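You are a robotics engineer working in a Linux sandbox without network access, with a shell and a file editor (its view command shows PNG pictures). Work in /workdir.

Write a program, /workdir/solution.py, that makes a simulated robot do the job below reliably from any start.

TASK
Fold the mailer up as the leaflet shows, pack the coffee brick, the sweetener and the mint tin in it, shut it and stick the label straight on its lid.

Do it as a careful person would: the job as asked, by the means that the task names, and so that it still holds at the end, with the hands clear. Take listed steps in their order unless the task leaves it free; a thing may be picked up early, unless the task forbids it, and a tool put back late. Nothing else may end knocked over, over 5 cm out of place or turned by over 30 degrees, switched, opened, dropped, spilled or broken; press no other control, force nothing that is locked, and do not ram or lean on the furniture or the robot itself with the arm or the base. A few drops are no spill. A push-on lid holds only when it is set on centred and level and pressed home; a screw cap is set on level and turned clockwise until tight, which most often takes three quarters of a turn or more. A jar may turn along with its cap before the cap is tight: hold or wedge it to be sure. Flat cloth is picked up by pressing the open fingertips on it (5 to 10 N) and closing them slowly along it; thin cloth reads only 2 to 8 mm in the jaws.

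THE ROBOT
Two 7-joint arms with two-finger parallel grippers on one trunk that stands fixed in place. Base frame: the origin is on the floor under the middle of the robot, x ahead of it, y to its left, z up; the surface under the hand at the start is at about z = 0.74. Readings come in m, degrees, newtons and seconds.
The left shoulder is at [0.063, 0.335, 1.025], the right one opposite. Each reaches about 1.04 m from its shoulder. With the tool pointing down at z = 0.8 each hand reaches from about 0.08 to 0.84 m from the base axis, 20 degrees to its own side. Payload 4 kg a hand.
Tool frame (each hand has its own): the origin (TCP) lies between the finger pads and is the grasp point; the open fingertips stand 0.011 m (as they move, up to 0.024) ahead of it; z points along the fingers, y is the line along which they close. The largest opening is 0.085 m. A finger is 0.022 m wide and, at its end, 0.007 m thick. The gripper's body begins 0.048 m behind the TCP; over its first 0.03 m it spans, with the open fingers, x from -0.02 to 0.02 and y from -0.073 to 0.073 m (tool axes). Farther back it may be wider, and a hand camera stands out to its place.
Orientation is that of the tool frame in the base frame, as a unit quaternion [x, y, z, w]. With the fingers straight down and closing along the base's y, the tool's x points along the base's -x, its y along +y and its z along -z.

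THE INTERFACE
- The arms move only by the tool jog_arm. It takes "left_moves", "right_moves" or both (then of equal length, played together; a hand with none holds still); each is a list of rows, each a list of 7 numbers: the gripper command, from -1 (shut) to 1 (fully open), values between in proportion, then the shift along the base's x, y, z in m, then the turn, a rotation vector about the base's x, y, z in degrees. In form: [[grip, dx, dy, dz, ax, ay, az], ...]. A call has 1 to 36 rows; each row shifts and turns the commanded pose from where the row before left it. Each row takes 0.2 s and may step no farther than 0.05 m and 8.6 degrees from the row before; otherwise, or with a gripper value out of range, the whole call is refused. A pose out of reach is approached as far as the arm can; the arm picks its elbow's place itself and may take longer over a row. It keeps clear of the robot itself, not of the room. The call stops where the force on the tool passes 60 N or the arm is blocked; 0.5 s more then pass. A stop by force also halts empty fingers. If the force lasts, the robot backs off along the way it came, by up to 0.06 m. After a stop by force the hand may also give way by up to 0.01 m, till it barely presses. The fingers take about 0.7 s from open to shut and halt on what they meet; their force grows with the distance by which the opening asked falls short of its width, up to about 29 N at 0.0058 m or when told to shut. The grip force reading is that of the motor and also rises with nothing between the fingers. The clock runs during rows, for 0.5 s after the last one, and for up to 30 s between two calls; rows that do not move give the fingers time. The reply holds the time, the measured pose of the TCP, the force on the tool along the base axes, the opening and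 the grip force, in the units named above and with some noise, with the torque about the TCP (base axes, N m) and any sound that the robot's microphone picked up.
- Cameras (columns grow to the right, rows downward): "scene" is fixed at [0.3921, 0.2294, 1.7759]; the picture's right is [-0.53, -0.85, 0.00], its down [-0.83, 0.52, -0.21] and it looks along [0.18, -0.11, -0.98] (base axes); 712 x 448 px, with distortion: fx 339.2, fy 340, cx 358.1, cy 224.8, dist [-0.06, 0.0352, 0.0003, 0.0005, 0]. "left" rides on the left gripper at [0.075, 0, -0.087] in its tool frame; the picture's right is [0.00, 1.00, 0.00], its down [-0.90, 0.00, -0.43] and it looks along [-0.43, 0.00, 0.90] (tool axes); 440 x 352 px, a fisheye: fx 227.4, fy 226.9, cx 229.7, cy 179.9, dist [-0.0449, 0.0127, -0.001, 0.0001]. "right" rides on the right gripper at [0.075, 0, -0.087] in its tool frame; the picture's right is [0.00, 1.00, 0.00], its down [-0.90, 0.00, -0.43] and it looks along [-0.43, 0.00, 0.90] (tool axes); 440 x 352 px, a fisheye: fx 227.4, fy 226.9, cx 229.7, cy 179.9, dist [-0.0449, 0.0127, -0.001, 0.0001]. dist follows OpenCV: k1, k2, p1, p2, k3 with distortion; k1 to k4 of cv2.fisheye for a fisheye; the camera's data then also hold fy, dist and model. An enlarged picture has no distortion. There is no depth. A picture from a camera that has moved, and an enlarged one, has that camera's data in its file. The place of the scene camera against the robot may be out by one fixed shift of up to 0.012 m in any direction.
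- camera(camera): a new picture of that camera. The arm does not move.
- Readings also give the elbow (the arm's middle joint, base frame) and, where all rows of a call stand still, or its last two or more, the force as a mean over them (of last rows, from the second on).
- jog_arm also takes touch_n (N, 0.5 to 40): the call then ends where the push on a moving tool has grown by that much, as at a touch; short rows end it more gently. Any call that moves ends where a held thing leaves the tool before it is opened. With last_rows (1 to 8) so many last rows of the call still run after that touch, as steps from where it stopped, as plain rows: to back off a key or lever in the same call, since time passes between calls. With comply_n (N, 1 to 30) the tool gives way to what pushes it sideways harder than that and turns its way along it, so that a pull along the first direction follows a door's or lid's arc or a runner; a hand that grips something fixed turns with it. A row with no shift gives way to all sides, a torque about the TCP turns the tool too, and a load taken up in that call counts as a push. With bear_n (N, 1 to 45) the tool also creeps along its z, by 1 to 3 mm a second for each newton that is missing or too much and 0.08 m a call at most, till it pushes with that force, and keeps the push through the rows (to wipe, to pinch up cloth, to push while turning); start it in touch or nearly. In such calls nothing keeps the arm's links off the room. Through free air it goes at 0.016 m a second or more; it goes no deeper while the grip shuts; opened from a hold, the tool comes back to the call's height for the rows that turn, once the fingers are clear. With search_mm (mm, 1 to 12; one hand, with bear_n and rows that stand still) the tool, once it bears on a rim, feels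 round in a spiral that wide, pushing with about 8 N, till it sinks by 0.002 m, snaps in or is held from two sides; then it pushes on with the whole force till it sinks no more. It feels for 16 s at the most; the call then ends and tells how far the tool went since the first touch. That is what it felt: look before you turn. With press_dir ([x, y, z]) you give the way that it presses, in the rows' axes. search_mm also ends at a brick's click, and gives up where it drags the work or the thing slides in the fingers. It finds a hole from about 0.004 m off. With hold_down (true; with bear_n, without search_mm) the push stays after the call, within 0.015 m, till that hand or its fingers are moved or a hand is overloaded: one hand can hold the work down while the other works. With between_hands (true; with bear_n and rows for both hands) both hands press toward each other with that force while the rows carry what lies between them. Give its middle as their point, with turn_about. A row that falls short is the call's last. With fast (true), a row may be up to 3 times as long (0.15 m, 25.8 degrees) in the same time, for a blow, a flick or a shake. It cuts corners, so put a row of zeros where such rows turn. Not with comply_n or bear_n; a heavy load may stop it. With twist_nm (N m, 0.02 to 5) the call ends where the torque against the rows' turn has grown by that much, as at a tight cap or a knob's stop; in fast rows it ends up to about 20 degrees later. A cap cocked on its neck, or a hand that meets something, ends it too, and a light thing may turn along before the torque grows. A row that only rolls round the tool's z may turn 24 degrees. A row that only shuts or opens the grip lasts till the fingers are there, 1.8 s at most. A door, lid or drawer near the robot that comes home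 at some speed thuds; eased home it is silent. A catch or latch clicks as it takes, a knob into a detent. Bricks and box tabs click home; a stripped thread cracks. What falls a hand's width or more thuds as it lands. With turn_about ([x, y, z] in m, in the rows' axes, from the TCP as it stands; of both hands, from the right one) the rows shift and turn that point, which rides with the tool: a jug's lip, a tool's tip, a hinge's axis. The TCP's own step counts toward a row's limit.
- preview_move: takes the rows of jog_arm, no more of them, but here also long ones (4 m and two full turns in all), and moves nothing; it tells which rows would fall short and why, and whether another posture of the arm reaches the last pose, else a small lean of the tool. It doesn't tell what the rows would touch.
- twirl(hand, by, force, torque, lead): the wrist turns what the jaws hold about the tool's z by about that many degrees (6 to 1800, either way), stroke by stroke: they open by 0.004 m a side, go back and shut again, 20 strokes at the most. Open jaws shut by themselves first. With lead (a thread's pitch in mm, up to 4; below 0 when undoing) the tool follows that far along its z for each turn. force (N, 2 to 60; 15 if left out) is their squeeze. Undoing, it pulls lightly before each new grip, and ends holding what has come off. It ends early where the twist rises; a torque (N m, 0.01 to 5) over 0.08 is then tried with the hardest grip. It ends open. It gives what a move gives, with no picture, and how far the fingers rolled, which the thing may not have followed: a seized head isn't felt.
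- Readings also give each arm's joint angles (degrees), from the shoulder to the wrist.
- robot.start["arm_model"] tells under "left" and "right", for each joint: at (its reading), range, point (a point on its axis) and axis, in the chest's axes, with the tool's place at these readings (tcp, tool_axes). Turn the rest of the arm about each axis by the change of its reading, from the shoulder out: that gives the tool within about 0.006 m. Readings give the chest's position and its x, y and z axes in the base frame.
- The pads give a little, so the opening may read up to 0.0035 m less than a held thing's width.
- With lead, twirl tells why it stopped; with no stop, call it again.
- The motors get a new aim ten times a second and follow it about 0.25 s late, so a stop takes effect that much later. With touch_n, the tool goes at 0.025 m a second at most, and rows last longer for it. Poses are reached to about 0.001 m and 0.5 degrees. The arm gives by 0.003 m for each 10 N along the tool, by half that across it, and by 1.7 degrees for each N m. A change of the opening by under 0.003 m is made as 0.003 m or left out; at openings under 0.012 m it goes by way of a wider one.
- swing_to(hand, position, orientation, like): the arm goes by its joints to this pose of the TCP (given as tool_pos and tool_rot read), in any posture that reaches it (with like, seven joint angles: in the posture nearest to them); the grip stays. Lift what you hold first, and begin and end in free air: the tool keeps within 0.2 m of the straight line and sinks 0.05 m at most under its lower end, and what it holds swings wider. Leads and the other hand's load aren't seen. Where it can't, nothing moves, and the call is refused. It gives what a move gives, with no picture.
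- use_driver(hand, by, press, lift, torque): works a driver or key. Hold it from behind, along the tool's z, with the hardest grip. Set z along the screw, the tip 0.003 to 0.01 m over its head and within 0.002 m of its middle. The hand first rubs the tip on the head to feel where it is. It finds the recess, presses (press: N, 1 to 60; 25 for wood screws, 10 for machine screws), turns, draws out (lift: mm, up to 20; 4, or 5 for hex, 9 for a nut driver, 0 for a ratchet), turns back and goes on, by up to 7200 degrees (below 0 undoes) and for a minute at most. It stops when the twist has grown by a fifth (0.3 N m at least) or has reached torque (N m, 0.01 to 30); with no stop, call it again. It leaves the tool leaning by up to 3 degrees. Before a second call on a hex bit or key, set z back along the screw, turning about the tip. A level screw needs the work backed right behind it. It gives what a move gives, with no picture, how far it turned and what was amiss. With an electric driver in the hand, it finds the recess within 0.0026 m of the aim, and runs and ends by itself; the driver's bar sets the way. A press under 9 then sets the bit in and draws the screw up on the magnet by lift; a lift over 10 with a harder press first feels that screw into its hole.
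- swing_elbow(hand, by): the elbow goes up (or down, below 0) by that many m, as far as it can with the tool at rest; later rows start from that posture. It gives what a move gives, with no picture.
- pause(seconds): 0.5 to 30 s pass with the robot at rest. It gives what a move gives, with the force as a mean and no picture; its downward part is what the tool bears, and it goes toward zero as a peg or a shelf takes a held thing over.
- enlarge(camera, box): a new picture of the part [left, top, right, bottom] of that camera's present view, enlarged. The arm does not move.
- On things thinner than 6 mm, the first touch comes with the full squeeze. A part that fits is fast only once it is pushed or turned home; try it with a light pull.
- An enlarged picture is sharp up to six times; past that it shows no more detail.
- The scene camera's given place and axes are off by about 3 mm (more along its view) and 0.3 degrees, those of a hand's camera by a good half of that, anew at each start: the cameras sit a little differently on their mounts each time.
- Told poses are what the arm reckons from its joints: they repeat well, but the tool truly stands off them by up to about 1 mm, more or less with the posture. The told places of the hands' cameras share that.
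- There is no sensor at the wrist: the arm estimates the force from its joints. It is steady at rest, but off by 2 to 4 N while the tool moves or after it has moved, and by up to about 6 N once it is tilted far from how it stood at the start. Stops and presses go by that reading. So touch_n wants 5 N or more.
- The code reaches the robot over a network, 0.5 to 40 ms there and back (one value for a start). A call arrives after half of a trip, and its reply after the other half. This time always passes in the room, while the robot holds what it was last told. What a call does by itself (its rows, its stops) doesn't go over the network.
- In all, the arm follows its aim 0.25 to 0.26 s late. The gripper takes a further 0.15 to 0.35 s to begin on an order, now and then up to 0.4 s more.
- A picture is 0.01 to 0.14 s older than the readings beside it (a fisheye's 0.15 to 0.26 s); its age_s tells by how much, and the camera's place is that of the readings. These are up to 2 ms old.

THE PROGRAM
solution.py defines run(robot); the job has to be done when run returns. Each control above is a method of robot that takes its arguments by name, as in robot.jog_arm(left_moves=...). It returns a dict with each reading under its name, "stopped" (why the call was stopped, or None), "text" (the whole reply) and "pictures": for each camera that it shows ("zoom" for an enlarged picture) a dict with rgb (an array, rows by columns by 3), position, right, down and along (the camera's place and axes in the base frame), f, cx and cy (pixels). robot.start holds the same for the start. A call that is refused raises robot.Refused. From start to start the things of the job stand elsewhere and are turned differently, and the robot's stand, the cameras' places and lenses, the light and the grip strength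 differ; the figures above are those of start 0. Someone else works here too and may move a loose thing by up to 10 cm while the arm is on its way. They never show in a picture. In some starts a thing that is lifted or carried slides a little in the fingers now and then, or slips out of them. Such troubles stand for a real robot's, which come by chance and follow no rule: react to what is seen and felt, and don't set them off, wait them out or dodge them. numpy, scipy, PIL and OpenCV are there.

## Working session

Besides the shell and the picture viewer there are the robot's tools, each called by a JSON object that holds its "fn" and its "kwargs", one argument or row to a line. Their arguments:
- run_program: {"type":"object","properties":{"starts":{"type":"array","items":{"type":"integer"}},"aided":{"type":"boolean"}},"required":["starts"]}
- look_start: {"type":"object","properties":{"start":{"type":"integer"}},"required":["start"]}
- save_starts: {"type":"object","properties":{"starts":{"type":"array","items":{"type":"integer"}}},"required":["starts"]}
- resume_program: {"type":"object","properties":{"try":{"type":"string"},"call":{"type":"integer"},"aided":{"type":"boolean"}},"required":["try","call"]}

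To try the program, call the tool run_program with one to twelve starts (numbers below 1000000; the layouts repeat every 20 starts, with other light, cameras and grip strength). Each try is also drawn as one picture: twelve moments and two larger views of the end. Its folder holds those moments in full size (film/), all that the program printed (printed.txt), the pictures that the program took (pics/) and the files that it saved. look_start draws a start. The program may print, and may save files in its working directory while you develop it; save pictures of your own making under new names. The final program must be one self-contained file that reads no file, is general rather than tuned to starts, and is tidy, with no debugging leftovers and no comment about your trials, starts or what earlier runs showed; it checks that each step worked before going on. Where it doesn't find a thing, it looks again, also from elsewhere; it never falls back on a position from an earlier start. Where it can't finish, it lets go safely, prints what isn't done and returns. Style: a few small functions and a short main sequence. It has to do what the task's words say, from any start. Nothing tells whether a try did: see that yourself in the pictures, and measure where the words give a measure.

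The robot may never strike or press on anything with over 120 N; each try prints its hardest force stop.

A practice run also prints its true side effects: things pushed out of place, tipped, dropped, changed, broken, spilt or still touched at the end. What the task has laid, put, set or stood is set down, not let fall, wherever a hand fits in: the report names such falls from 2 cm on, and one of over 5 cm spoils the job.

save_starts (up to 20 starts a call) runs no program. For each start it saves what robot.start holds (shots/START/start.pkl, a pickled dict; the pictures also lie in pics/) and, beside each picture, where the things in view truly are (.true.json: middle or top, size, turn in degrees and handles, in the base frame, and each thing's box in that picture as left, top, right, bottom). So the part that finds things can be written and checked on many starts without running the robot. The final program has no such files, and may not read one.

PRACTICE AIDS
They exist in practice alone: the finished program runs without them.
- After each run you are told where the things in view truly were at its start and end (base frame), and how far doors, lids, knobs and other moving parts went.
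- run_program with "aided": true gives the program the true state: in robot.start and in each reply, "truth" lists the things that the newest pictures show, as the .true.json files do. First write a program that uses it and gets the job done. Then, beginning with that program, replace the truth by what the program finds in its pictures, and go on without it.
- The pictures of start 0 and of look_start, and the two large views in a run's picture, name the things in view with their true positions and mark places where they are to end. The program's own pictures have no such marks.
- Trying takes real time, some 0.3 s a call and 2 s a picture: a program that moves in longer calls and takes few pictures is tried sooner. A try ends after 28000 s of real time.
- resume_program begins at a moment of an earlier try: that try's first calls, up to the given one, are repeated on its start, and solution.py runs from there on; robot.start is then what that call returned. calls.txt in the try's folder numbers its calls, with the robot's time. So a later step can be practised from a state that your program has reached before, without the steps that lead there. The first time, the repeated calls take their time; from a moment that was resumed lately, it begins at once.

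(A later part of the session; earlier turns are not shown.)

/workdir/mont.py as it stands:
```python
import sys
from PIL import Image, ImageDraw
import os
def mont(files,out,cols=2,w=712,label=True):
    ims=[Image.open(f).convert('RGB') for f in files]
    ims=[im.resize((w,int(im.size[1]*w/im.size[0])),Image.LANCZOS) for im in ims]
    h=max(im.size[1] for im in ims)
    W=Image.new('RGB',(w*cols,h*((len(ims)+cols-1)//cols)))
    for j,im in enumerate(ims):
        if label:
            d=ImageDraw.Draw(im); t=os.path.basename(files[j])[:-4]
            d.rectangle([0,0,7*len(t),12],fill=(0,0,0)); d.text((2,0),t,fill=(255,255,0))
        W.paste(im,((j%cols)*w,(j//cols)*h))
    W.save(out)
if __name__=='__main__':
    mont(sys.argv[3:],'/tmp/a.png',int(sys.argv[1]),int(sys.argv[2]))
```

View /tmp/a.png

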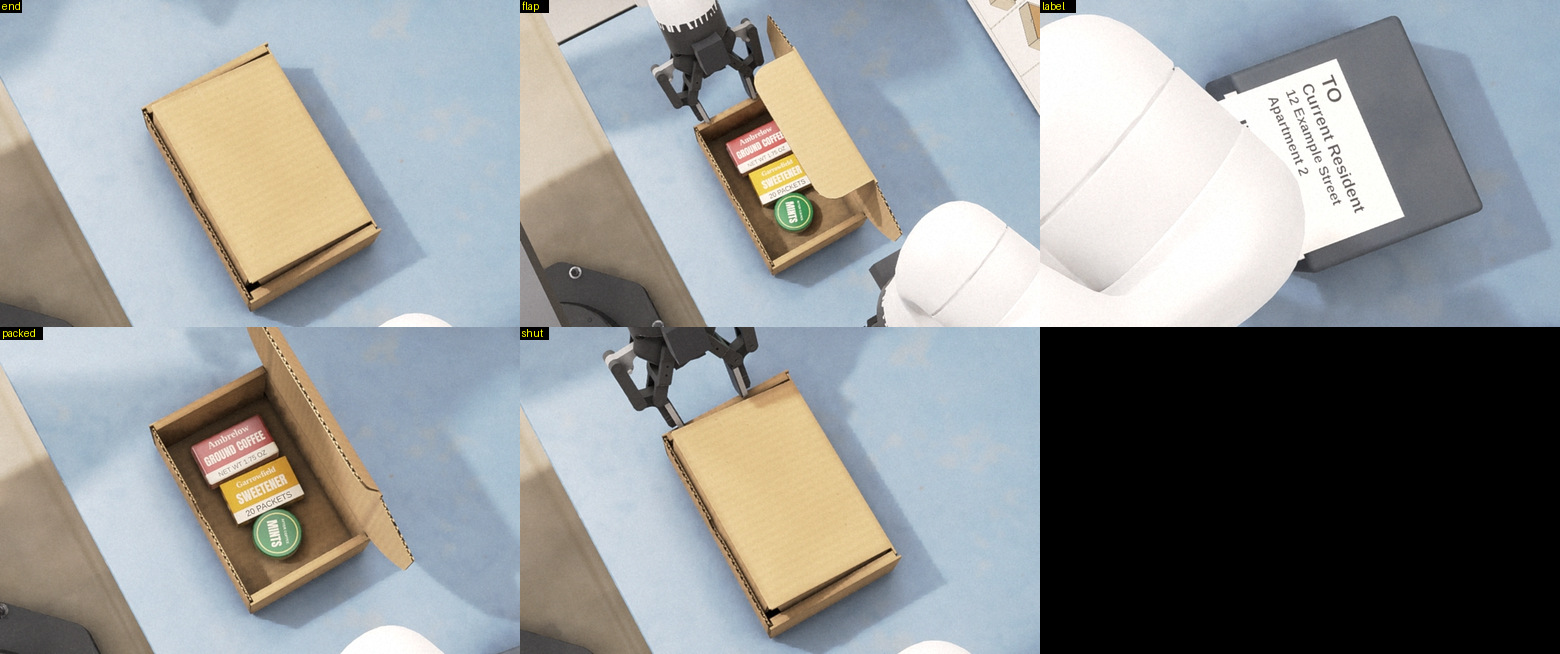

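```bash
cd /workdir && ls && ls dev runs | head -100 && cat dev/lib1.py
```

```text
dev
last.sh
mont.py
pics
runs
shots
solution.py
start0
viz.py
dev:
e1.py
e2.py
e3.py
e4.py
kin.py
lib0.py
lib1.py
s1.py
s2.py

runs:
002_start10
003_start10
004_start12
005_start12
006_start12
007_start12
008_start12
009_start12
010_start12
011_start12
012_start12
013_start12
014_start12
015_start12
016_start12
017_start2
018_start2
019_start2
020_start2
021_start2
022_start2
023_start2
024_start2
025_start2
026_start2
027_start2
028_start2
029_start2
030_start2
031_start2
032_start2
033_start2
034_start2
035_start2
036_start2
037_start2
038_start2
039_start2
040_start2
041_start2
042_start2
043_start2
044_start2
045_start2
046_start2
047_start2
048_start2
049_start2
050_start2
import numpy as np, cv2, pickle
from scipy.spatial.transform import Rotation as Rot
from PIL import Image
np.set_printoptions(precision=1, suppress=True, linewidth=160)
X, Y, Z = np.eye(3)
sin=lambda a:np.sin(np.radians(a)); cos=lambda a:np.cos(np.radians(a))
def unit(v): v=np.asarray(v,float); return v/np.linalg.norm(v)
def rot(axis,deg): return Rot.from_rotvec(np.radians(deg)*unit(axis)).as_matrix()
def tool(along, cam):
    z=unit(along); x=unit(np.asarray(cam,float)-z*np.dot(cam,z)); return np.column_stack([x,np.cross(z,x),z])
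def project(p,P):
    P=np.asarray(P,float); d=P-np.asarray(p['position'])
    x,y,z=d@np.asarray(p['right']),d@np.asarray(p['down']),d@np.asarray(p['along'])
    k=p.get('dist'); fy=p.get('fy',p['f'])
    if p.get('model')=='fisheye':
        r=np.hypot(x,y)+1e-12; t=np.arctan2(r,z); td=t*(1+k[0]*t**2+k[1]*t**4+k[2]*t**6+k[3]*t**8)
        u,v=x/r*td,y/r*td
    else:
        u,v=x/z,y/z
        if k is not None:
            r2=u*u+v*v; s=1+k[0]*r2+k[1]*r2**2+k[4]*r2**3
            u,v=u*s+2*k[2]*u*v+k[3]*(r2+2*u*u),v*s+k[2]*(r2+2*v*v)+2*k[3]*u*v
    return np.stack([p['f']*u+p['cx'],fy*v+p['cy']],-1)
TIP=0.0235
LOG=open('log.txt','w')
def print(*a): LOG.write(' '.join(map(str,a))+'\n'); LOG.flush()
def G(mm): return float(np.clip(mm/42.5-1,-1,1))
class Halt(Exception): pass
class Bot:
    """poses in the mailer frame, mm; waypoints (x,y,z[,R][,grip mm])"""
    def __init__(s,robot):
        s.r=robot; s.last=robot.start; s.cmd={}; s.grip={}; s.pics=dict(robot.start.get('pictures',{})); s.T={}; s.now={}
        for h in ('left','right'):
            s.cmd[h]=s.pose(h); s.grip[h]=G(s.last[h+'_opening']*1000)
            if s.grip[h]<-0.9: s.grip[h]=-1
        s.note(robot.start)
        if 'mailer' not in s.T: s.note(robot.camera(camera='scene'))
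        s.frame()
    def note(s,r):
        s.n=getattr(s,'n',-1)+1
        if 'left_tool_pos' in r: s.last=r
        s.pics.update(r.get('pictures') or {})
        t=r.get('truth')
        if t:
            s.now={}
            for x in (t if isinstance(t,list) else t['things']): s.T[x['name']]=x; s.now[x['name']]=x
        return r
    def pose(s,h):
        R=Rot.from_quat(s.last[h+'_tool_rot']).as_matrix()
        return np.array(s.last[h+'_tool_pos'])+R[:,2]*TIP,R
    def sync(s,h): s.cmd[h]=s.pose(h)
    def parse(s,h,w):
        p,R=s.cmd[h]; w=list(w); g=None
        if w and np.ndim(w[0])==0 and len(w)>=3: p=s.P(*w[:3]); w=w[3:]
        for e in w:
            if np.ndim(e)==2: R=s.R@e
            elif np.ndim(e)==1: p=s.P(*e)
            else: g=G(e)
        return p,R,g
    def move(s,left=None,right=None,speed=0.15,turn=40,wait=0,**kw):
        W={h:(w if isinstance(w,list) else [w]) for h,w in (('left',left),('right',right)) if w is not None}
        rows={h:[] for h in W}
        for k in range(max(len(w) for w in W.values())):
            goal={};n=1
            for h,w in W.items():
                p0,R0=s.cmd[h]; p1,R1,g=s.parse(h,w[min(k,len(w)-1)])
                if g is not None: s.grip[h]=g
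                rv=Rot.from_matrix(R1@R0.T).as_rotvec(); goal[h]=(p0,R0,p1,R1,rv)
                n=max(n,int(np.ceil(np.linalg.norm(p1-p0)/(min(speed,0.22)*0.2)-1e-6)),int(np.ceil(np.degrees(np.linalg.norm(rv))/(min(turn,42)*0.2)-1e-6)))
            for h,(p0,R0,p1,R1,rv) in goal.items():
                prev=p0-R0[:,2]*TIP
                for i in range(1,n+1):
                    R=Rot.from_rotvec(rv*i/n).as_matrix()@R0; t=p0+(p1-p0)*i/n-R[:,2]*TIP
                    rows[h].append([float(s.grip[h]),*map(float,t-prev),*map(float,np.degrees(rv)/n)]); prev=t
                s.cmd[h]=(p1,R1)
        for h in rows: rows[h]+=[[float(s.grip[h]),0,0,0,0,0,0]]*wait
        N=len(next(iter(rows.values())))
        for i in range(0,N,36):
            r=s.note(s.r.jog_arm(**{h+'_moves':v[i:i+36] for h,v in rows.items()},**kw)); short=False
            for l in r['text'].split('\n'):
                if any(w in l for w in ('short','sound','click','heard','note','reach')): print('   TEXT',l[:200]); short|='short' in l
            if r['stopped'] or short:
                print('   STOP',(r['stopped'] or '')[:90])
                for h in rows: s.sync(h)
                if 'held thing' not in (r['stopped'] or '') and 'touch_n' not in kw: s.rep('HALT'); s.shot('halt'); raise Halt
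                if 'held thing' in (r['stopped'] or ''): return s.move(**{h:w[-1] for h,w in W.items()},speed=speed,turn=turn,wait=wait,**kw)
                break
        if 'bear_n' in kw or 'comply_n' in kw:
            for h in rows: s.sync(h)
        return r
    def go(s,h,w,**kw): return s.move(**{h:w},**kw)
    def frame(s):
        m=s.T['mailer']; s.O=np.array([*m['centre'][:2],0.74]); s.R=rot(Z,m['yaw']+90)@rot(Z,-90)
    def P(s,x,y,z): return s.O+s.R@np.array([x,y,z])/1000
    def loc(s,p): return np.round(s.R.T@(np.asarray(p)-s.O)*1000,1)
    def rep(s,tag,hs=('left','right')):
        o=tag+' #%d t=%.0f'%(s.n,s.last['clock'])
        for h in hs:
            f=lambda v:','.join('%.0f'%e for e in v); o+=' | %s %s e %s F %s o%.1f'%(h[0],f(s.loc(s.pose(h)[0])),f(s.R.T@(s.pose(h)[0]-s.cmd[h][0])*1000),f(s.R.T@s.last[h+'_contact_force']),s.last[h+'_opening']*1000)
        print(o,'||',s.ang())
    def ang(s):
        ab=lambda n:''.join(w[0] for w in n.split()[1:]) if n not in('mailer lid',) else 'lid'
        m=s.now.get('mailer')
        if getattr(s,'only',None): return (' '.join(map(str,(s.loc(m['centre'])[:2],m['yaw'],m['tilt']))) if m else '')+' '+' '.join('%s=%.0f'%(ab(n),t['now']) for n,t in sorted(s.now.items()) if 'now' in t and ab(n) in s.only)
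        return (' '.join(map(str,(s.loc(m['centre'])[:2],m['yaw'],m['tilt']))) if m else '')+' '+(' '.join('%s=%.0f'%(ab(n),t['now']) for n,t in sorted(s.now.items()) if 'now' in t and n.startswith('mailer') and abs(t['now'])>1.5))
    def shot(s,name,c=(0,50,0),half=0.25,cam='scene'):
        if cam!='scene':
            r=s.note(s.r.camera(camera=cam)); Image.fromarray(r['pictures'][cam]['rgb']).save(name+'.png'); return r['pictures'][cam]
        if 'scene' not in s.pics: s.note(s.r.camera(camera='scene'))
        p=s.pics['scene']; u,v=project(p,s.P(*c)); w=half*p['f']/np.linalg.norm(s.P(*c)-p['position'])
        box=[int(max(0,u-w*1.3)),int(max(0,v-w)),int(min(712,u+w*1.3)),int(min(448,v+w))]
        r=s.note(s.r.enlarge(camera='scene',box=box)); Image.fromarray(r['pictures']['zoom']['rgb']).save(name+'.png'); return r['pictures']['zoom']
    def swing(s,h,tip,R,grip=None,j3=0):
        tip=s.P(*tip); R=s.R@R
        t=tip-R[:,2]*TIP; w=t-R[:,2]*0.31; sg=1 if h=='right' else -1
        j1=np.degrees(np.arctan2(sg*w[1]+0.335,w[0]-0.06))
        c=R[:,0]-R[2,0]/(R[2,2]-1)*(R[:,2]-Z); j7=(sg*np.degrees(np.arctan2(c[1],c[0]))-j1+180)%360-180
        r=s.note(s.r.swing_to(hand=h,position=list(map(float,t)),orientation=list(map(float,Rot.from_matrix(R).as_quat())),like=[float(j1),40,j3,85,0,55,float(j7)]))
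        s.cmd[h]=(tip,R)
        if r['stopped']: print('   SWINGSTOP',r['stopped']); s.sync(h)
        if grip is not None and G(grip)!=s.grip[h]: s.go(h,(grip,))
        print('   swing',h,s.last[h+'_joint angles'])
    def hold(s,h,x,y,n=35):
        s.go(h,[(x,y,40),(x,y,11)])
        s.go(h,(),wait=8,bear_n=n,hold_down=True,press_dir=[0,0,-1])
    def lift(s,h,z=60):
        p=s.loc(s.pose(h)[0]); s.go(h,(p[0],p[1],z))
    def pause(s,t): s.note(s.r.pause(seconds=t))
def run(robot):
    try: main(Bot(robot))
    except Halt: pass
```

```bash
cd /workdir && cat dev/s1.py && cat dev/s2.py && cat dev/e4.py && cat last.sh
```

```text
def hold(b,h,x,y,n=32,side=(0,0),z=9):
    b.go(h,[(x,y,z+60),(x,y,z+5)])
    f0=np.array(b.last[h+'_contact_force'])
    b.go(h,(x,y,z-14),speed=0.04,wait=2)
    for i in range(2):
        f=b.R.T@(b.last[h+'_contact_force']-f0)
        d=(f-[*side,n])/[1.5,1.5,1.8]
        b.go(h,tuple(b.loc(b.cmd[h][0])+d),speed=0.04,wait=2)
def unhold(b,h,z=100):
    p=b.loc(b.pose(h)[0]); b.go(h,[(p[0],p[1],p[2]+2),(p[0],p[1],z)],speed=0.08)
def pry(b,h,edge,out,L,n,rise,gap=6,far=0):
    """push on a free edge with n newtons and raise it"""
    edge=np.array(edge,float); out=unit(out); d=list(b.R@[*-out,0])
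    p=edge+out*(11.3+gap)
    b.go(h,[(*(p+out*far),50),(*(p+out*far),6),(*p,4)]); b.go(h,[(*p,-1.0),(*(p-out*(gap+4)),-1.0)],speed=0.03,wait=1)
    b.go(h,(),wait=5,bear_n=n,press_dir=d)
    p=b.loc(b.cmd[h][0])[:2]
    b.go(h,[(*(p-out*(L-np.sqrt(L*L-z*z))),z) for z in np.linspace(0,rise,5)[1:]],speed=0.02,bear_n=n,press_dir=d); b.rep('pried',[h])
def back_off(b,h,out,far=25):
    p=b.loc(b.pose(h)[0]); q=p[:2]+unit(out)*far; b.go(h,(*q,p[2]),wait=2); b.sync(h)
def slide(b,xy,yaw,dg=1):
    at=lambda s,o,z:np.array((s*(173.3+o),s*dg*(74.3+o),z))
    H=(('left',-1),('right',1))
    for h,s in H: b.swing(h,at(s,9,100),tool((0,0,-1),(s,0,0)),0)
    b.move(**{h:[tuple(at(s,9,10))] for h,s in H})
    b.move(**{h:[tuple(at(s,9,-0.7)),tuple(at(s,-2.5,-0.7))] for h,s in H},speed=0.03,wait=1); b.rep('caged')
    a=yaw-np.degrees(np.arctan2(b.R[1,0],b.R[0,0])); d=b.loc([*xy,0.74])
    b.move(**{h:[(*(d*t+rot(Z,a*t)@at(s,-2.5,-0.7)),rot(Z,a*t)@tool((0,0,-1),(s,0,0))) for t in np.linspace(0,1,6)[1:]] for h,s in H},speed=0.08,wait=1); b.rep('slid')
    b.O=np.array([*xy,0.74]); b.R=rot(Z,yaw)
    b.move(**{h:[tuple(at(s,-2.5,0.5)),tuple(at(s,9,1)),tuple(at(s,9,100))] for h,s in H},speed=0.1); b.rep('free')
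    b.frame(); print(b.T['mailer']['centre'],b.T['mailer']['yaw'])
def flap(b):
    h='right'
    b.go('left',(-20,180,130,tool((0.7,0,-1),(-1,0,0))))
    b.swing(h,(60,330,130),tool((-0.36,0,-1),(0,1,0)))
    hold(b,'left',-20,180,side=(0,-3))
    pry(b,h,(45,328.5),(0,1),63.5,14,33); back_off(b,h,(0,1)); b.frame()
    pry(b,h,(45,328.5),(0,1),63.5,12,43); p=b.loc(b.cmd[h][0]); b.go(h,[(45,p[1]-15,47),(45,270,47)],speed=0.06); b.rep('over'); back_off(b,h,(0,1),60); b.frame()
    def at(a,r=48,x=65): return (x,265+11.3+r*cos(a)+1.2*sin(a),2.7+r*sin(a)-1.2*cos(a))
    b.go(h,[(65,325,38),(65,295,42)]+[at(t) for t in (90,105,120,135)],speed=0.1,wait=1); b.rep('fold')
    b.go(h,[at(120),at(90),(65,305,50),(65,305,100)]); b.rep('rest',['right'])
    unhold(b,'left',120); b.frame()
def back_wall(b):
    h='right'
    b.go('left',(-200,20,120,tool((0.6,0,-1),(-1,0,0))))
    hold(b,'left',-200,20)
    RP=lambda psi:tool((-0.0,-cos(psi),-sin(psi)),(1,0,0)); R0=198.5
    b.go(h,[(30,275,110,RP(100),85)]); b.go(h,[(30,275,25)])
    b.go(h,(0,),wait=3); b.go(h,(30,263,35),wait=2); b.rep('pinch')
    arc=lambda L:[(30,66.5+R0*cos(a)+35*cos(psi),1.2+R0*sin(a)+35*sin(psi),RP(psi)) for a,psi in L]
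    b.go(h,arc(((10,100),(20,100),(35,100),(50,100),(70,100),(90,103),(110,112),(122,115))),speed=0.1); b.rep('arc',[h]); b.pause(3)
    b.go(h,arc(((105,105),(90,92))),speed=0.1)
    b.go(h,(85,),wait=2); p=b.loc(b.cmd[h][0]); b.go(h,(p[0],p[1]+30,p[2]+60)); b.sync(h); b.shot('a'); b.rep('let go')
def back_over(b):
    h='right'
    def at(a,r=130,x=20): return (x,66.5+r*cos(a)+11.3+1.2*sin(a),1.2+r*sin(a)-1.2*cos(a))
    b.go(h,[(20,250,290,tool((-0.2,0,-1),(0,1,0)),0),(20,250,130),(20,160,125)]+[at(t) for t in (75,90,105,120)]+[at(122,90),at(124,52)],speed=0.12); b.rep('lid124')
    for t in (140,152,160,165): b.go(h,at(t,52),speed=0.04); b.pause(2); b.rep('lid%d'%t,[h])
    b.shot('b'); b.pause(5); b.rep('held',[h])
    b.go(h,[at(t,52) for t in (140,120,100)]+[(20,140,60),(200,170,200)],speed=0.12); unhold(b,'left',150); b.sync('left'); b.shot('c'); b.frame(); b.rep('back'); b.shot('l',cam='left'); b.rep('back')
def carry(b,h,xy,yaw=-90):
    s=1 if h=='right' else -1; R=tool((0,0,-1),(s,0,0))
    b.go(h,[(s*45,-70,150,R,60),(s*45,-70,35)]); b.go(h,(0,),wait=3); b.rep('wall',[h])
    a=yaw-np.degrees(np.arctan2(b.R[1,0],b.R[0,0])); d=b.loc([*xy,0.74])
    b.go(h,(*(d+rot(Z,a)@(s*45,-68,35)),rot(Z,a)@R),speed=0.08,wait=1); b.O=np.array([*xy,0.74]); b.R=rot(Z,yaw)
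    b.go(h,(60,),wait=2); b.go(h,(s*45,-70,120)); b.shot('carried'); b.rep('carried',[h]); b.frame()
def front_wall(b):
    b.go('left',(-20,40,100,tool((0.7,-0.1,-1),(-1,0,0))))
    b.swing('right',(25,-152,80),tool((0,0,-1),(0,-1,0)))
    hold(b,'left',0,45,side=(0,3))
    pry(b,'right',(25,-135),(0,-1),68.5,14,35); back_off(b,'right',(0,-1)); b.frame()
    pry(b,'right',(25,-135),(0,-1),68.5,12,46); p=b.loc(b.cmd['right'][0]); b.go('right',[(25,p[1]+15,50),(25,-72,50)],speed=0.06); back_off(b,'right',(0,-1),70); b.frame()
    def at(a,r=52,x=70): return (x,-66.5-11.3-r*cos(a)-1.2*sin(a),1.2+r*sin(a)-1.2*cos(a))
    b.go('right',[(70,-140,38),(70,-100,45)]+[at(t) for t in (90,105,120,135,150)],speed=0.1,wait=1)
    b.go('right',at(156),speed=0.05); b.pause(10); b.rep('fold')
    b.go('right',[at(140),at(120),at(90),(70,-110,50),(70,-130,120)]); b.rep('rest',['right'])
    unhold(b,'left',130); b.frame()
def drag(b,h,p,d):
    b.go(h,[(*p,90),(*p,14)]); b.go(h,(*p,-2),speed=0.05,wait=1)
    q=np.add(p,d); b.go(h,(*(q+unit(d)*5),-2),speed=0.06,wait=1); b.go(h,(*q,-2)); b.rep('drag',[h]); unhold(b,h); b.frame()
def ears(b,h,s,peak=150):
    for e,R in ((-1,tool((-0.45*s,-0.2,-1),(s,0,0))),(1,tool((-0.55*s,0.35,-1),(s,0,0)))):
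        def at(a,r=50,z=14):
            o=11+4*sin(a)
            return (s*(100+r*cos(a)+o*sin(a)),e*(69-r*sin(a)+o*cos(a)),z)
        b.go(h,[(s*200,e*30,110,R),(s*190,e*140,110),(s*143,e*140,14),(s*143,e*115,14)])
        b.go(h,[at(a) for a in (0,30,60,90)],speed=0.08); b.rep("ear90",[h])
        b.go(h,[at(a) for a in (110,135,peak)],speed=0.08,wait=2); b.pause(1); b.rep('ear',[h])
        b.shot('ear%d%d'%(s,e),c=(0,0,30),half=0.17)
        b.go(h,[at(a) for a in (135,110,90,70)]+[(s*150,e*10,40),(s*190,e*10,110)],speed=0.1); b.rep('rest',[h])
def side_crease(b,h,s):
    b.go(h,(s*265,0,110,tool((0,0,-1),(s,0,0)),0))
    pry(b,h,(s*246,-8),(s,0),74,10,46)
    p=b.loc(b.cmd[h][0]); b.go(h,[(p[0]-s*15,-10,46),(s*195,-20,45),(s*175,-20,40),(s*150,-20,40),(s*135,-20,40)],speed=0.06); b.pause(1); b.rep('creased',[h]); b.shot('cr'); assert b.T['mailer %s inner wall'%h]['now']+b.T['mailer %s wall top'%h]['now']>60
    b.go(h,[(s*200,-20,45),(s*235,-20,45)]); b.sync(h)
def side_up(b,h,s):
    pry(b,h,(s*180,-18),(s,0),74,10,48,far=35)
    p=b.loc(b.cmd[h][0]); b.go(h,[(p[0]-s*15,-18,50),(s*116,-18,50)],speed=0.06); b.pause(1); b.shot('up%d'%s,c=(s*60,0,30),half=0.17); b.rep('up',[h]); 
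    b.go(h,[(s*190,-18,50)]); b.sync(h); b.go(h,(s*230,-18,120)); b.shot('rest%d'%s,c=(s*60,0,30),half=0.17); b.rep('rest',[h])
def side_roll(b,h,s):
    w=50
    def at(beta,r,off,lean,g=w):
        u=np.array([cos(beta),sin(beta)]); n=np.array([-sin(beta),cos(beta)]); c=np.array([103.2,1.2])+r*u+off*n+np.array([-cos(lean),sin(lean)])*g/2
        return (s*c[0],0,c[1],rot(Y,s*lean)@tool((0,0.4,-1),(0,1,0)),g)
    b.go(h,at(50,110,-12,50))
    b.go(h,[at(*a) for a in ((50,70,-12,50),(50,55,-9,50),(70,55,-2,50),(87,55,-2,45),(87,55,-2,30),(87,55,-2,15),(87,50,-2,5),(87,38,-2,0,46),(88,28,-2,0,36),(90,22,-2,0,24))],speed=0.06); b.rep('roll',[h])
    b.go(h,(s*97,0,20,16),speed=0.03,wait=2)
    b.go(h,(s*99.5,0,20,11),speed=0.03,wait=3); b.rep('c11',[h])
    b.go(h,(s*99.5,0,5),speed=0.02,wait=2); b.go(h,(0,),wait=3); b.rep('shut',[h])
    for i in range(2): b.go(h,(),wait=25,bear_n=44,press_dir=[0,0,-1]); b.rep('bear',[h])
    b.go(h,(s*100,0,25,30),speed=0.03,wait=2); b.sync(h); b.rep('open',[h]); b.go(h,(s*100,-20,150));  b.go(h,(s*250,-50,200)); b.shot('done%d'%s,c=(s*60,0,30),half=0.17); b.rep('done',[h])
def square_walls(b,h,s):
    R=tool((-0.3*s,0,-1),(s,0,0))
    b.go(h,[(s*200,-60,120,R),(s*75,-115,110),(s*75,-115,50)]); b.go(h,(s*75,-72,50),speed=0.05,wait=1); b.rep('fw',[h]); b.go(h,[(s*75,-115,50),(s*75,-115,120),(s*220,0,240),(s*200,150,240),(s*65,150,230),(s*65,140,180)])
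    b.go(h,(s*65,58,180),speed=0.06,wait=1); b.rep('bw',[h]); b.go(h,[(s*65,120,180),(s*65,140,240),(s*220,140,240),(s*240,0,200)]); b.shot('sq',c=(s*60,0,30),half=0.17); b.rep('squared',[h])
LEAN=tool((0,0.4,-1),(0,1,0))
def pick(b,h,name,R0,w):
    t=b.T[name]; p=b.loc(t['centre']); a=t['yaw']-b.T['mailer']['yaw']-90 if 'tin' not in name else 0
    a=(a+90)%180-90; R=rot(Z,a)@R0
    b.go(h,[(-280,-60,140),(p[0],p[1],130,R,80)]); b.go(h,(p[0],p[1],7),speed=0.12); f0=b.last[h+'_contact_force'][2]; b.go(h,(0,),wait=3); b.rep('grip '+name,[h])
    b.go(h,(p[0],p[1],120),wait=3); b.rep('lifted',[h])
def put(b,h,R,x,y,w,slide=None):
    b.go(h,[(-280,-60,130,R),(x,y-35,130),(x,y,85)]); b.go(h,(x,y,10),speed=0.08); b.rep('down',[h])
    if slide is not None: b.go(h,(slide,y,10),speed=0.05); x=slide
    b.go(h,(x,y,9),speed=0.03); b.go(h,(w+5,),wait=2); b.rep('put',[h]); b.go(h,[(x,y,80),(x,y-35,130)]); 
def pack(b):
    h='left'
    b.swing(h,(-300,-30,170),LEAN,80)
    pick(b,h,'coffee brick',LEAN,48); put(b,h,LEAN,-34,2,48)
    pick(b,h,'sweetener',LEAN,46); put(b,h,LEAN,32,2,46,11)
    R=tool((0,0,-1),(-1,0,0)); pick(b,h,'mint tin',R,51); put(b,h,R,65,-4,51,47)
    b.go(h,(-250,-50,200)); b.shot('packed',c=(0,0,30),half=0.17); b.rep('packed'); b.frame()
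def wall_hold(b,h,s):
    b.go(h,[(s*200,-40,170,tool((-s*0.62,0,-1),(s,0,0)),60),(s*112,-15,130)]); hold(b,h,s*104,-15,z=62,n=32,side=(s*8,0)); b.rep('hold',[h])
def wing(b,h,s,peak=184):
    def at(a,r=48,z=130):
        az=np.interp(a,[0,60,160],[0,10,50]); o=np.interp(a,[0,60,160],[8,6,4])
        return (s*(92.5+r*cos(a)-o*sin(a)*-1),66.5-r*sin(a)+o*cos(a),z,tool((-s*cos(az),sin(az),-0.75),Z))
    b.go(h,[(s*230,60,190,at(0)[3],0),(s*190,100,165),(s*143,95,130)])
    for A in ((0,20,45,70,90,120,145,165,peak),):
        b.go(h,[at(a) for a in A],speed=0.08); b.rep('wing%d'%A[-1],[h])
    b.go(h,[at(a) for a in (160,140,115,90,75)]+[(s*200,-20,190)],speed=0.1); b.rep('rest',[h])

def shut_lid(b,h):
    H=np.array([66.5,70.1])
    def clamp(al,psi,r=48,w=82):
        L=np.array([-cos(al),sin(al)]); N=np.array([sin(al),cos(al)]); C=H+129.6*L
        f=180-al+psi; F=C+r*np.array([cos(f),sin(f)])+1.2*np.array([sin(f),-cos(f)])
        q=F-H-1.2*N; u=q@L-np.sqrt(w*w-(q@N)**2); B=H+u*L+1.2*N
        d=unit(B-F); a=np.array([d[1],-d[0]]); c=(F+B)/2+a*12.5
        return (0,c[0],c[1],tool((0,a[0],a[1]),(1,0,0)),w)
    R=tool((0,0,-1),(1,0,0))
    def back(al,u): return (0,66.5-u*cos(al)+1.2*sin(al)-41,70.1+u*sin(al)+1.2*cos(al)-12.5,R,82)
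    b.go(h,[(230,0,240,R,82),(0,42,250),(0,42,172)])
    b.go(h,[back(*a) for a in ((88,112),(78,112),(68,112),(58,108),(50,90))],speed=0.06); b.rep('lid')
    for a in ((46,90),(40,96),(34,104),(30,109),(26,109),(22,107,38)):
        b.go(h,clamp(*a),speed=0.04)
    def down(al,u,t):
        B=H+u*np.array([-cos(al),sin(al)])+1.2*np.array([sin(al),cos(al)]); a=np.array([sin(t),-cos(t)]); c=B-42*np.array([cos(t),sin(t)])+12.5*a
        return (0,*c,tool((0,*a),(1,0,0)),84)
    for a in ((18,56,0),(12,56,-4),(6,56,-7),(0,56,-10),(-4,56,-10),(-8,56,-10)): b.go(h,down(*a),speed=0.04); b.rep('home',[h])
    b.go(h,(0,-35,110)); b.rep('off',[h]); assert b.T['mailer lid']['now']>80; b.go(h,(0,-50,110,R,0),wait=2); b.go(h,(0,-50,75),speed=0.05); b.go(h,(0,-50,62),speed=0.03,wait=3); b.rep('press',[h]); b.go(h,[(0,-50,150),(250,-50,200)]); b.shot('shut',c=(0,0,80),half=0.15); b.rep('shut',[h])
def fold_flap(b,h):
    R=tool((0,0,-1),(1,0,0)); f=lambda y,z,w=60:(0,y+w/2,z-6,R,w)
    b.go(h,[(230,0,290,R,60),(200,120,290),f(85,290),f(80,246)])
    b.go(h,[f(y,z) for y,z in ((58,244),(42,238),(28,222),(20,200),(20,178),(26,160))],speed=0.06); b.rep('flap',[h])
    b.go(h,(0,55,150,30),speed=0.04,wait=1); b.rep('c30',[h]); b.go(h,(0,64,150,0),speed=0.04,wait=3); b.rep('c0',[h])
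    b.go(h,(0,50,152,50),wait=2); b.go(h,[f(24,165),f(18,185),f(18,215),f(18,240),(230,0,250)],speed=0.1); b.shot('flap',c=(0,0,100),half=0.2); b.rep('rest',[h])
def main(b):
    b.only=('lid','tf','llw','rlw')
    b.note(b.r.camera(camera='scene')); b.frame()
    b.go('right',(250,-60,200))
    pack(b)
    wall_hold(b,'left',-1)
    fold_flap(b,'right')
    b.swing('right',(230,0,200),tool((-1,0,-0.75),Z),0)
    wing(b,'right',1)
    unhold(b,'left',130); b.sync('left'); b.go('left',(-230,-30,200)); b.frame()
    b.swing('right',(200,-40,170),tool((-0.62,0,-1),(1,0,0)),60)
    wall_hold(b,'right',1)
    b.swing('left',(-230,0,200),tool((1,0,-0.75),Z),0)
    wing(b,'left',-1)
    unhold(b,'right',130); b.sync('right'); b.go('right',(230,-30,200)); b.frame()
    b.swing('left',(-200,-40,170),tool((0.62,0,-1),(-1,0,0)),60)
    wall_hold(b,'left',-1)
    shut_lid(b,'right')
    unhold(b,'left',130); b.sync('left'); b.go('left',(-230,-30,200)); b.pause(10); b.shot('end',c=(0,0,80),half=0.15); b.rep('end')
    t=b.T['label']; p=b.loc(t['centre']); b.shot('label',c=p,half=0.1)
    b.swing('right',p+(0,-130,60),tool((0,1,-0.6),Z),60); b.shot('l1',cam='right')
    b.swing('right',p+(-130,-40,60),tool((1,0,-0.6),Z),60); b.shot('l2',cam='right')
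#!/bin/bash
# usage: last.sh [cols width pics...]
d=$(ls -d /workdir/runs/* | tail -1); cd $d; echo $d; cat log.txt | cut -c1-220
rm -f /tmp/a.png; if [ $# -gt 0 ]; then c=$1; w=$2; shift; shift; if [ $# -eq 0 ]; then set -- $(ls *.png | grep -v film); fi; python3 /workdir/mont.py $c $w $(ls $@ halt.png 2>/dev/null | uniq); fi
```

```bash
cd /workdir && ./last.sh | tail -30; ls runs/050_start2 runs/050_start2/pics | head -50; tail -40 runs/050_start2/calls.txt | cut -c1-150; cat mont.py; ls pics start0 start0/pics shots/2 shots/2/pics
```

```text
packed #35 t=585 | l -250,-50,200 e -0,0,1 F -0,-0,-1 o56.4 | r 251,-60,200 e 1,-0,-0 F -1,-0,1 o60.4 || [-1. -1.] -90.0 0 llw=1 rlw=-0
hold #40 t=592 | l -102,-15,64 e -3,4,17 F -7,-0,33 o63.6 || [0. 0.] -90.0 0 llw=1 lid=-1 rlw=-0 tf=22
flap #42 t=600 | r 0,54,154 e 0,-2,0 F -1,-1,3 o61.2 || [0. 1.] -90.0 0 llw=-1 lid=4 rlw=-0 tf=137
c30 #43 t=601 | r 0,53,149 e 0,-2,-1 F 1,-2,2 o30.4 || [0. 1.] -90.0 0 llw=-1 lid=-1 rlw=-0 tf=151
c0 #44 t=602 | r 1,64,149 e 1,-0,-1 F -1,-0,0 o10.0 || [1. 1.] -90.0 0 llw=-1 lid=-0 rlw=-0 tf=172
rest #47 t=608 | r 231,-1,250 e 1,-1,-0 F -0,-1,-1 o60.0 || [ 1. -0.] -90.0 0 llw=-1 lid=-1 rlw=-0 tf=90
   swing right [-43.5, 41.6, -35.7, 98.9, -32.6, 63.0, 122.1]
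wing184 #51 t=629 | r 44,64,130 e 0,-1,0 F 1,-2,2 o0.0 || [ 2. -0.] -91.0 0 llw=-1 lid=-8 rlw=172 tf=90
rest #52 t=632 | r 200,-20,190 e -0,-1,0 F -1,2,2 o0.0 || [ 2. -0.] -91.0 0 llw=-1 lid=-1 rlw=89 tf=90
   STOP stopped in row 4 (left hand): the held thing left the tool; the commanded pose is now the 
   swing right [-26.4, 26.8, -26.9, 108.6, -25.8, 51.1, -71.1]
hold #62 t=656 | r 103,-14,63 e 3,3,15 F 8,-2,34 o64.4 || [0. 0.] -90.0 0 lid=-1 rlw=89 tf=90
   swing left [-42.6, 41.6, -34.6, 98.8, -33.2, 63.5, 122.5]
wing184 #66 t=674 | l -44,65,131 e 0,-1,1 F -2,-1,0 o0.0 || [-2.  0.] -90.0 0 llw=172 lid=-8 rlw=89 tf=90
rest #67 t=678 | l -200,-20,190 e -0,0,0 F 1,2,2 o0.0 || [-2.  0.] -90.0 0 llw=89 lid=-1 rlw=89
   STOP stopped in row 5 (right hand): the held thing left the tool; the commanded pose is now the
   swing left [-27.0, 27.1, -28.2, 108.6, -25.3, 50.8, -71.5]
hold #77 t=701 | l -103,-16,64 e -3,4,15 F -7,-1,32 o64.0 || [0. 0.] -90.0 0 llw=89 lid=-1 rlw=89 tf=90
lid #79 t=707 | l -103,-15,64 e -3,4,15 F -6,-1,32 o64.0 | r 0,-32,128 e 0,-0,1 F -1,0,4 o83.2 || [0. 0.] -90.0 0 llw=89 lid=38 rlw=89 tf=89
home #86 t=715 | r -0,-28,78 e -0,0,2 F 0,0,4 o82.4 || [ 1. -0.] -90.0 0 llw=89 lid=70 rlw=89 tf=104
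home #87 t=716 | r -0,-31,75 e -0,-0,1 F 1,0,4 o82.0 || [ 1. -0.] -90.0 0 llw=89 lid=76 rlw=89 tf=101
home #88 t=717 | r -0,-32,72 e -0,0,2 F 0,0,5 o82.4 || [ 1. -0.] -90.0 0 llw=89 lid=82 rlw=89 tf=98
home #89 t=718 | r -0,-32,69 e -0,1,3 F -1,2,7 o82.8 || [ 1. -0.] -90.0 0 llw=89 lid=87 rlw=89 tf=96
home #90 t=718 | r -0,-32,66 e -0,1,3 F -1,2,6 o82.8 || [ 1. -0.] -90.0 0 llw=89 lid=91 rlw=89 tf=92
home #91 t=719 | r -0,-30,63 e -0,3,5 F 1,3,10 o84.0 || [ 1. -0.] -90.0 0 llw=89 lid=91 rlw=89 tf=92
off #92 t=720 | r 0,-36,110 e 0,-1,0 F -0,-0,-0 o84.4 || [ 1. -0.] -90.0 0 llw=89 lid=90 rlw=89 tf=91
press #95 t=725 | r 0,-51,68 e 0,-1,6 F 2,-3,13 o0.0 || [ 1. -0.] -90.0 0 llw=89 lid=91 rlw=89 tf=89
shut #97 t=729 | r 250,-50,201 e 0,0,1 F -1,-0,-1 o0.0 || [ 1. -0.] -90.0 0 llw=89 lid=76 rlw=89 tf=100
   STOP stopped in row 4 (left hand): the held thing left the tool; the commanded pose is now the 
end #102 t=744 | l -230,-30,200 e 0,-0,0 F -0,2,1 o58.8 | r 250,-49,200 e 0,1,0 F -0,-0,0 o0.0 || [ 1. -0.] -90.0 0 llw=89 rlw=89
runs/050_start2:
calls.txt
end.png
film
film.png
flap.png
label.png
log.txt
packed.png
pics
printed.txt
shut.png
solution.py

runs/050_start2/pics:
309_zoom.json
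309_zoom.png
310_scene.json
310_scene.png
346_zoom.json
346_zoom.png
359_zoom.json
359_zoom.png
412_zoom.json
412_zoom.png
417_zoom.json
417_zoom.png
418_zoom.json
418_zoom.png
323 667.4 s jog_arm
324 669.7 s jog_arm
325 674.0 s jog_arm
326 678.0 s jog_arm
327 679.3 s jog_arm
328 681.1 s jog_arm
329 682.8 s jog_arm
330 693.5 s swing_to
331 694.8 s jog_arm
332 696.5 s jog_arm
333 697.6 s jog_arm
334 699.1 s jog_arm
335 700.2 s jog_arm
336 701.3 s jog_arm
337 704.9 s jog_arm
338 707.4 s jog_arm
339 709.4 s jog_arm
340 710.3 s jog_arm
341 711.2 s jog_arm
342 712.8 s jog_arm
343 713.5 s jog_arm
344 714.2 s jog_arm
345 715.3 s jog_arm
346 716.2 s jog_arm
347 716.9 s jog_arm
348 717.6 s jog_arm
349 718.3 s jog_arm
350 719.0 s jog_arm
351 720.5 s jog_arm
352 722.0 s jog_arm
353 723.3 s jog_arm
354 725.0 s jog_arm
355 728.7 s jog_arm
356 728.7 s enlarge
357 730.4 s jog_arm
358 731.5 s jog_arm
359 733.0 s jog_arm
360 743.5 s pause
361 743.5 s enlarge
362 744.0 s enlarge
import sys
from PIL import Image, ImageDraw
import os
def mont(files,out,cols=2,w=712,label=True):
    ims=[Image.open(f).convert('RGB') for f in files]
    ims=[im.resize((w,int(im.size[1]*w/im.size[0])),Image.LANCZOS) for im in ims]
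    h=max(im.size[1] for im in ims)
    W=Image.new('RGB',(w*cols,h*((len(ims)+cols-1)//cols)))
    for j,im in enumerate(ims):
        if label:
            d=ImageDraw.Draw(im); t=os.path.basename(files[j])[:-4]
            d.rectangle([0,0,7*len(t),12],fill=(0,0,0)); d.text((2,0),t,fill=(255,255,0))
        W.paste(im,((j%cols)*w,(j//cols)*h))
    W.save(out)
if __name__=='__main__':
    mont(sys.argv[3:],'/tmp/a.png',int(sys.argv[1]),int(sys.argv[2]))
pics:

shots/2:
pics
start.pkl

shots/2/pics:
000_left.json
000_left.png
000_left.true.json
000_right.json
000_right.png
000_right.true.json
000_scene.json
000_scene.png
000_scene.true.json

start0:
pics

start0/pics:
000_left.json
000_left.png
000_right.json
000_right.png
000_scene.json
000_scene.png
```

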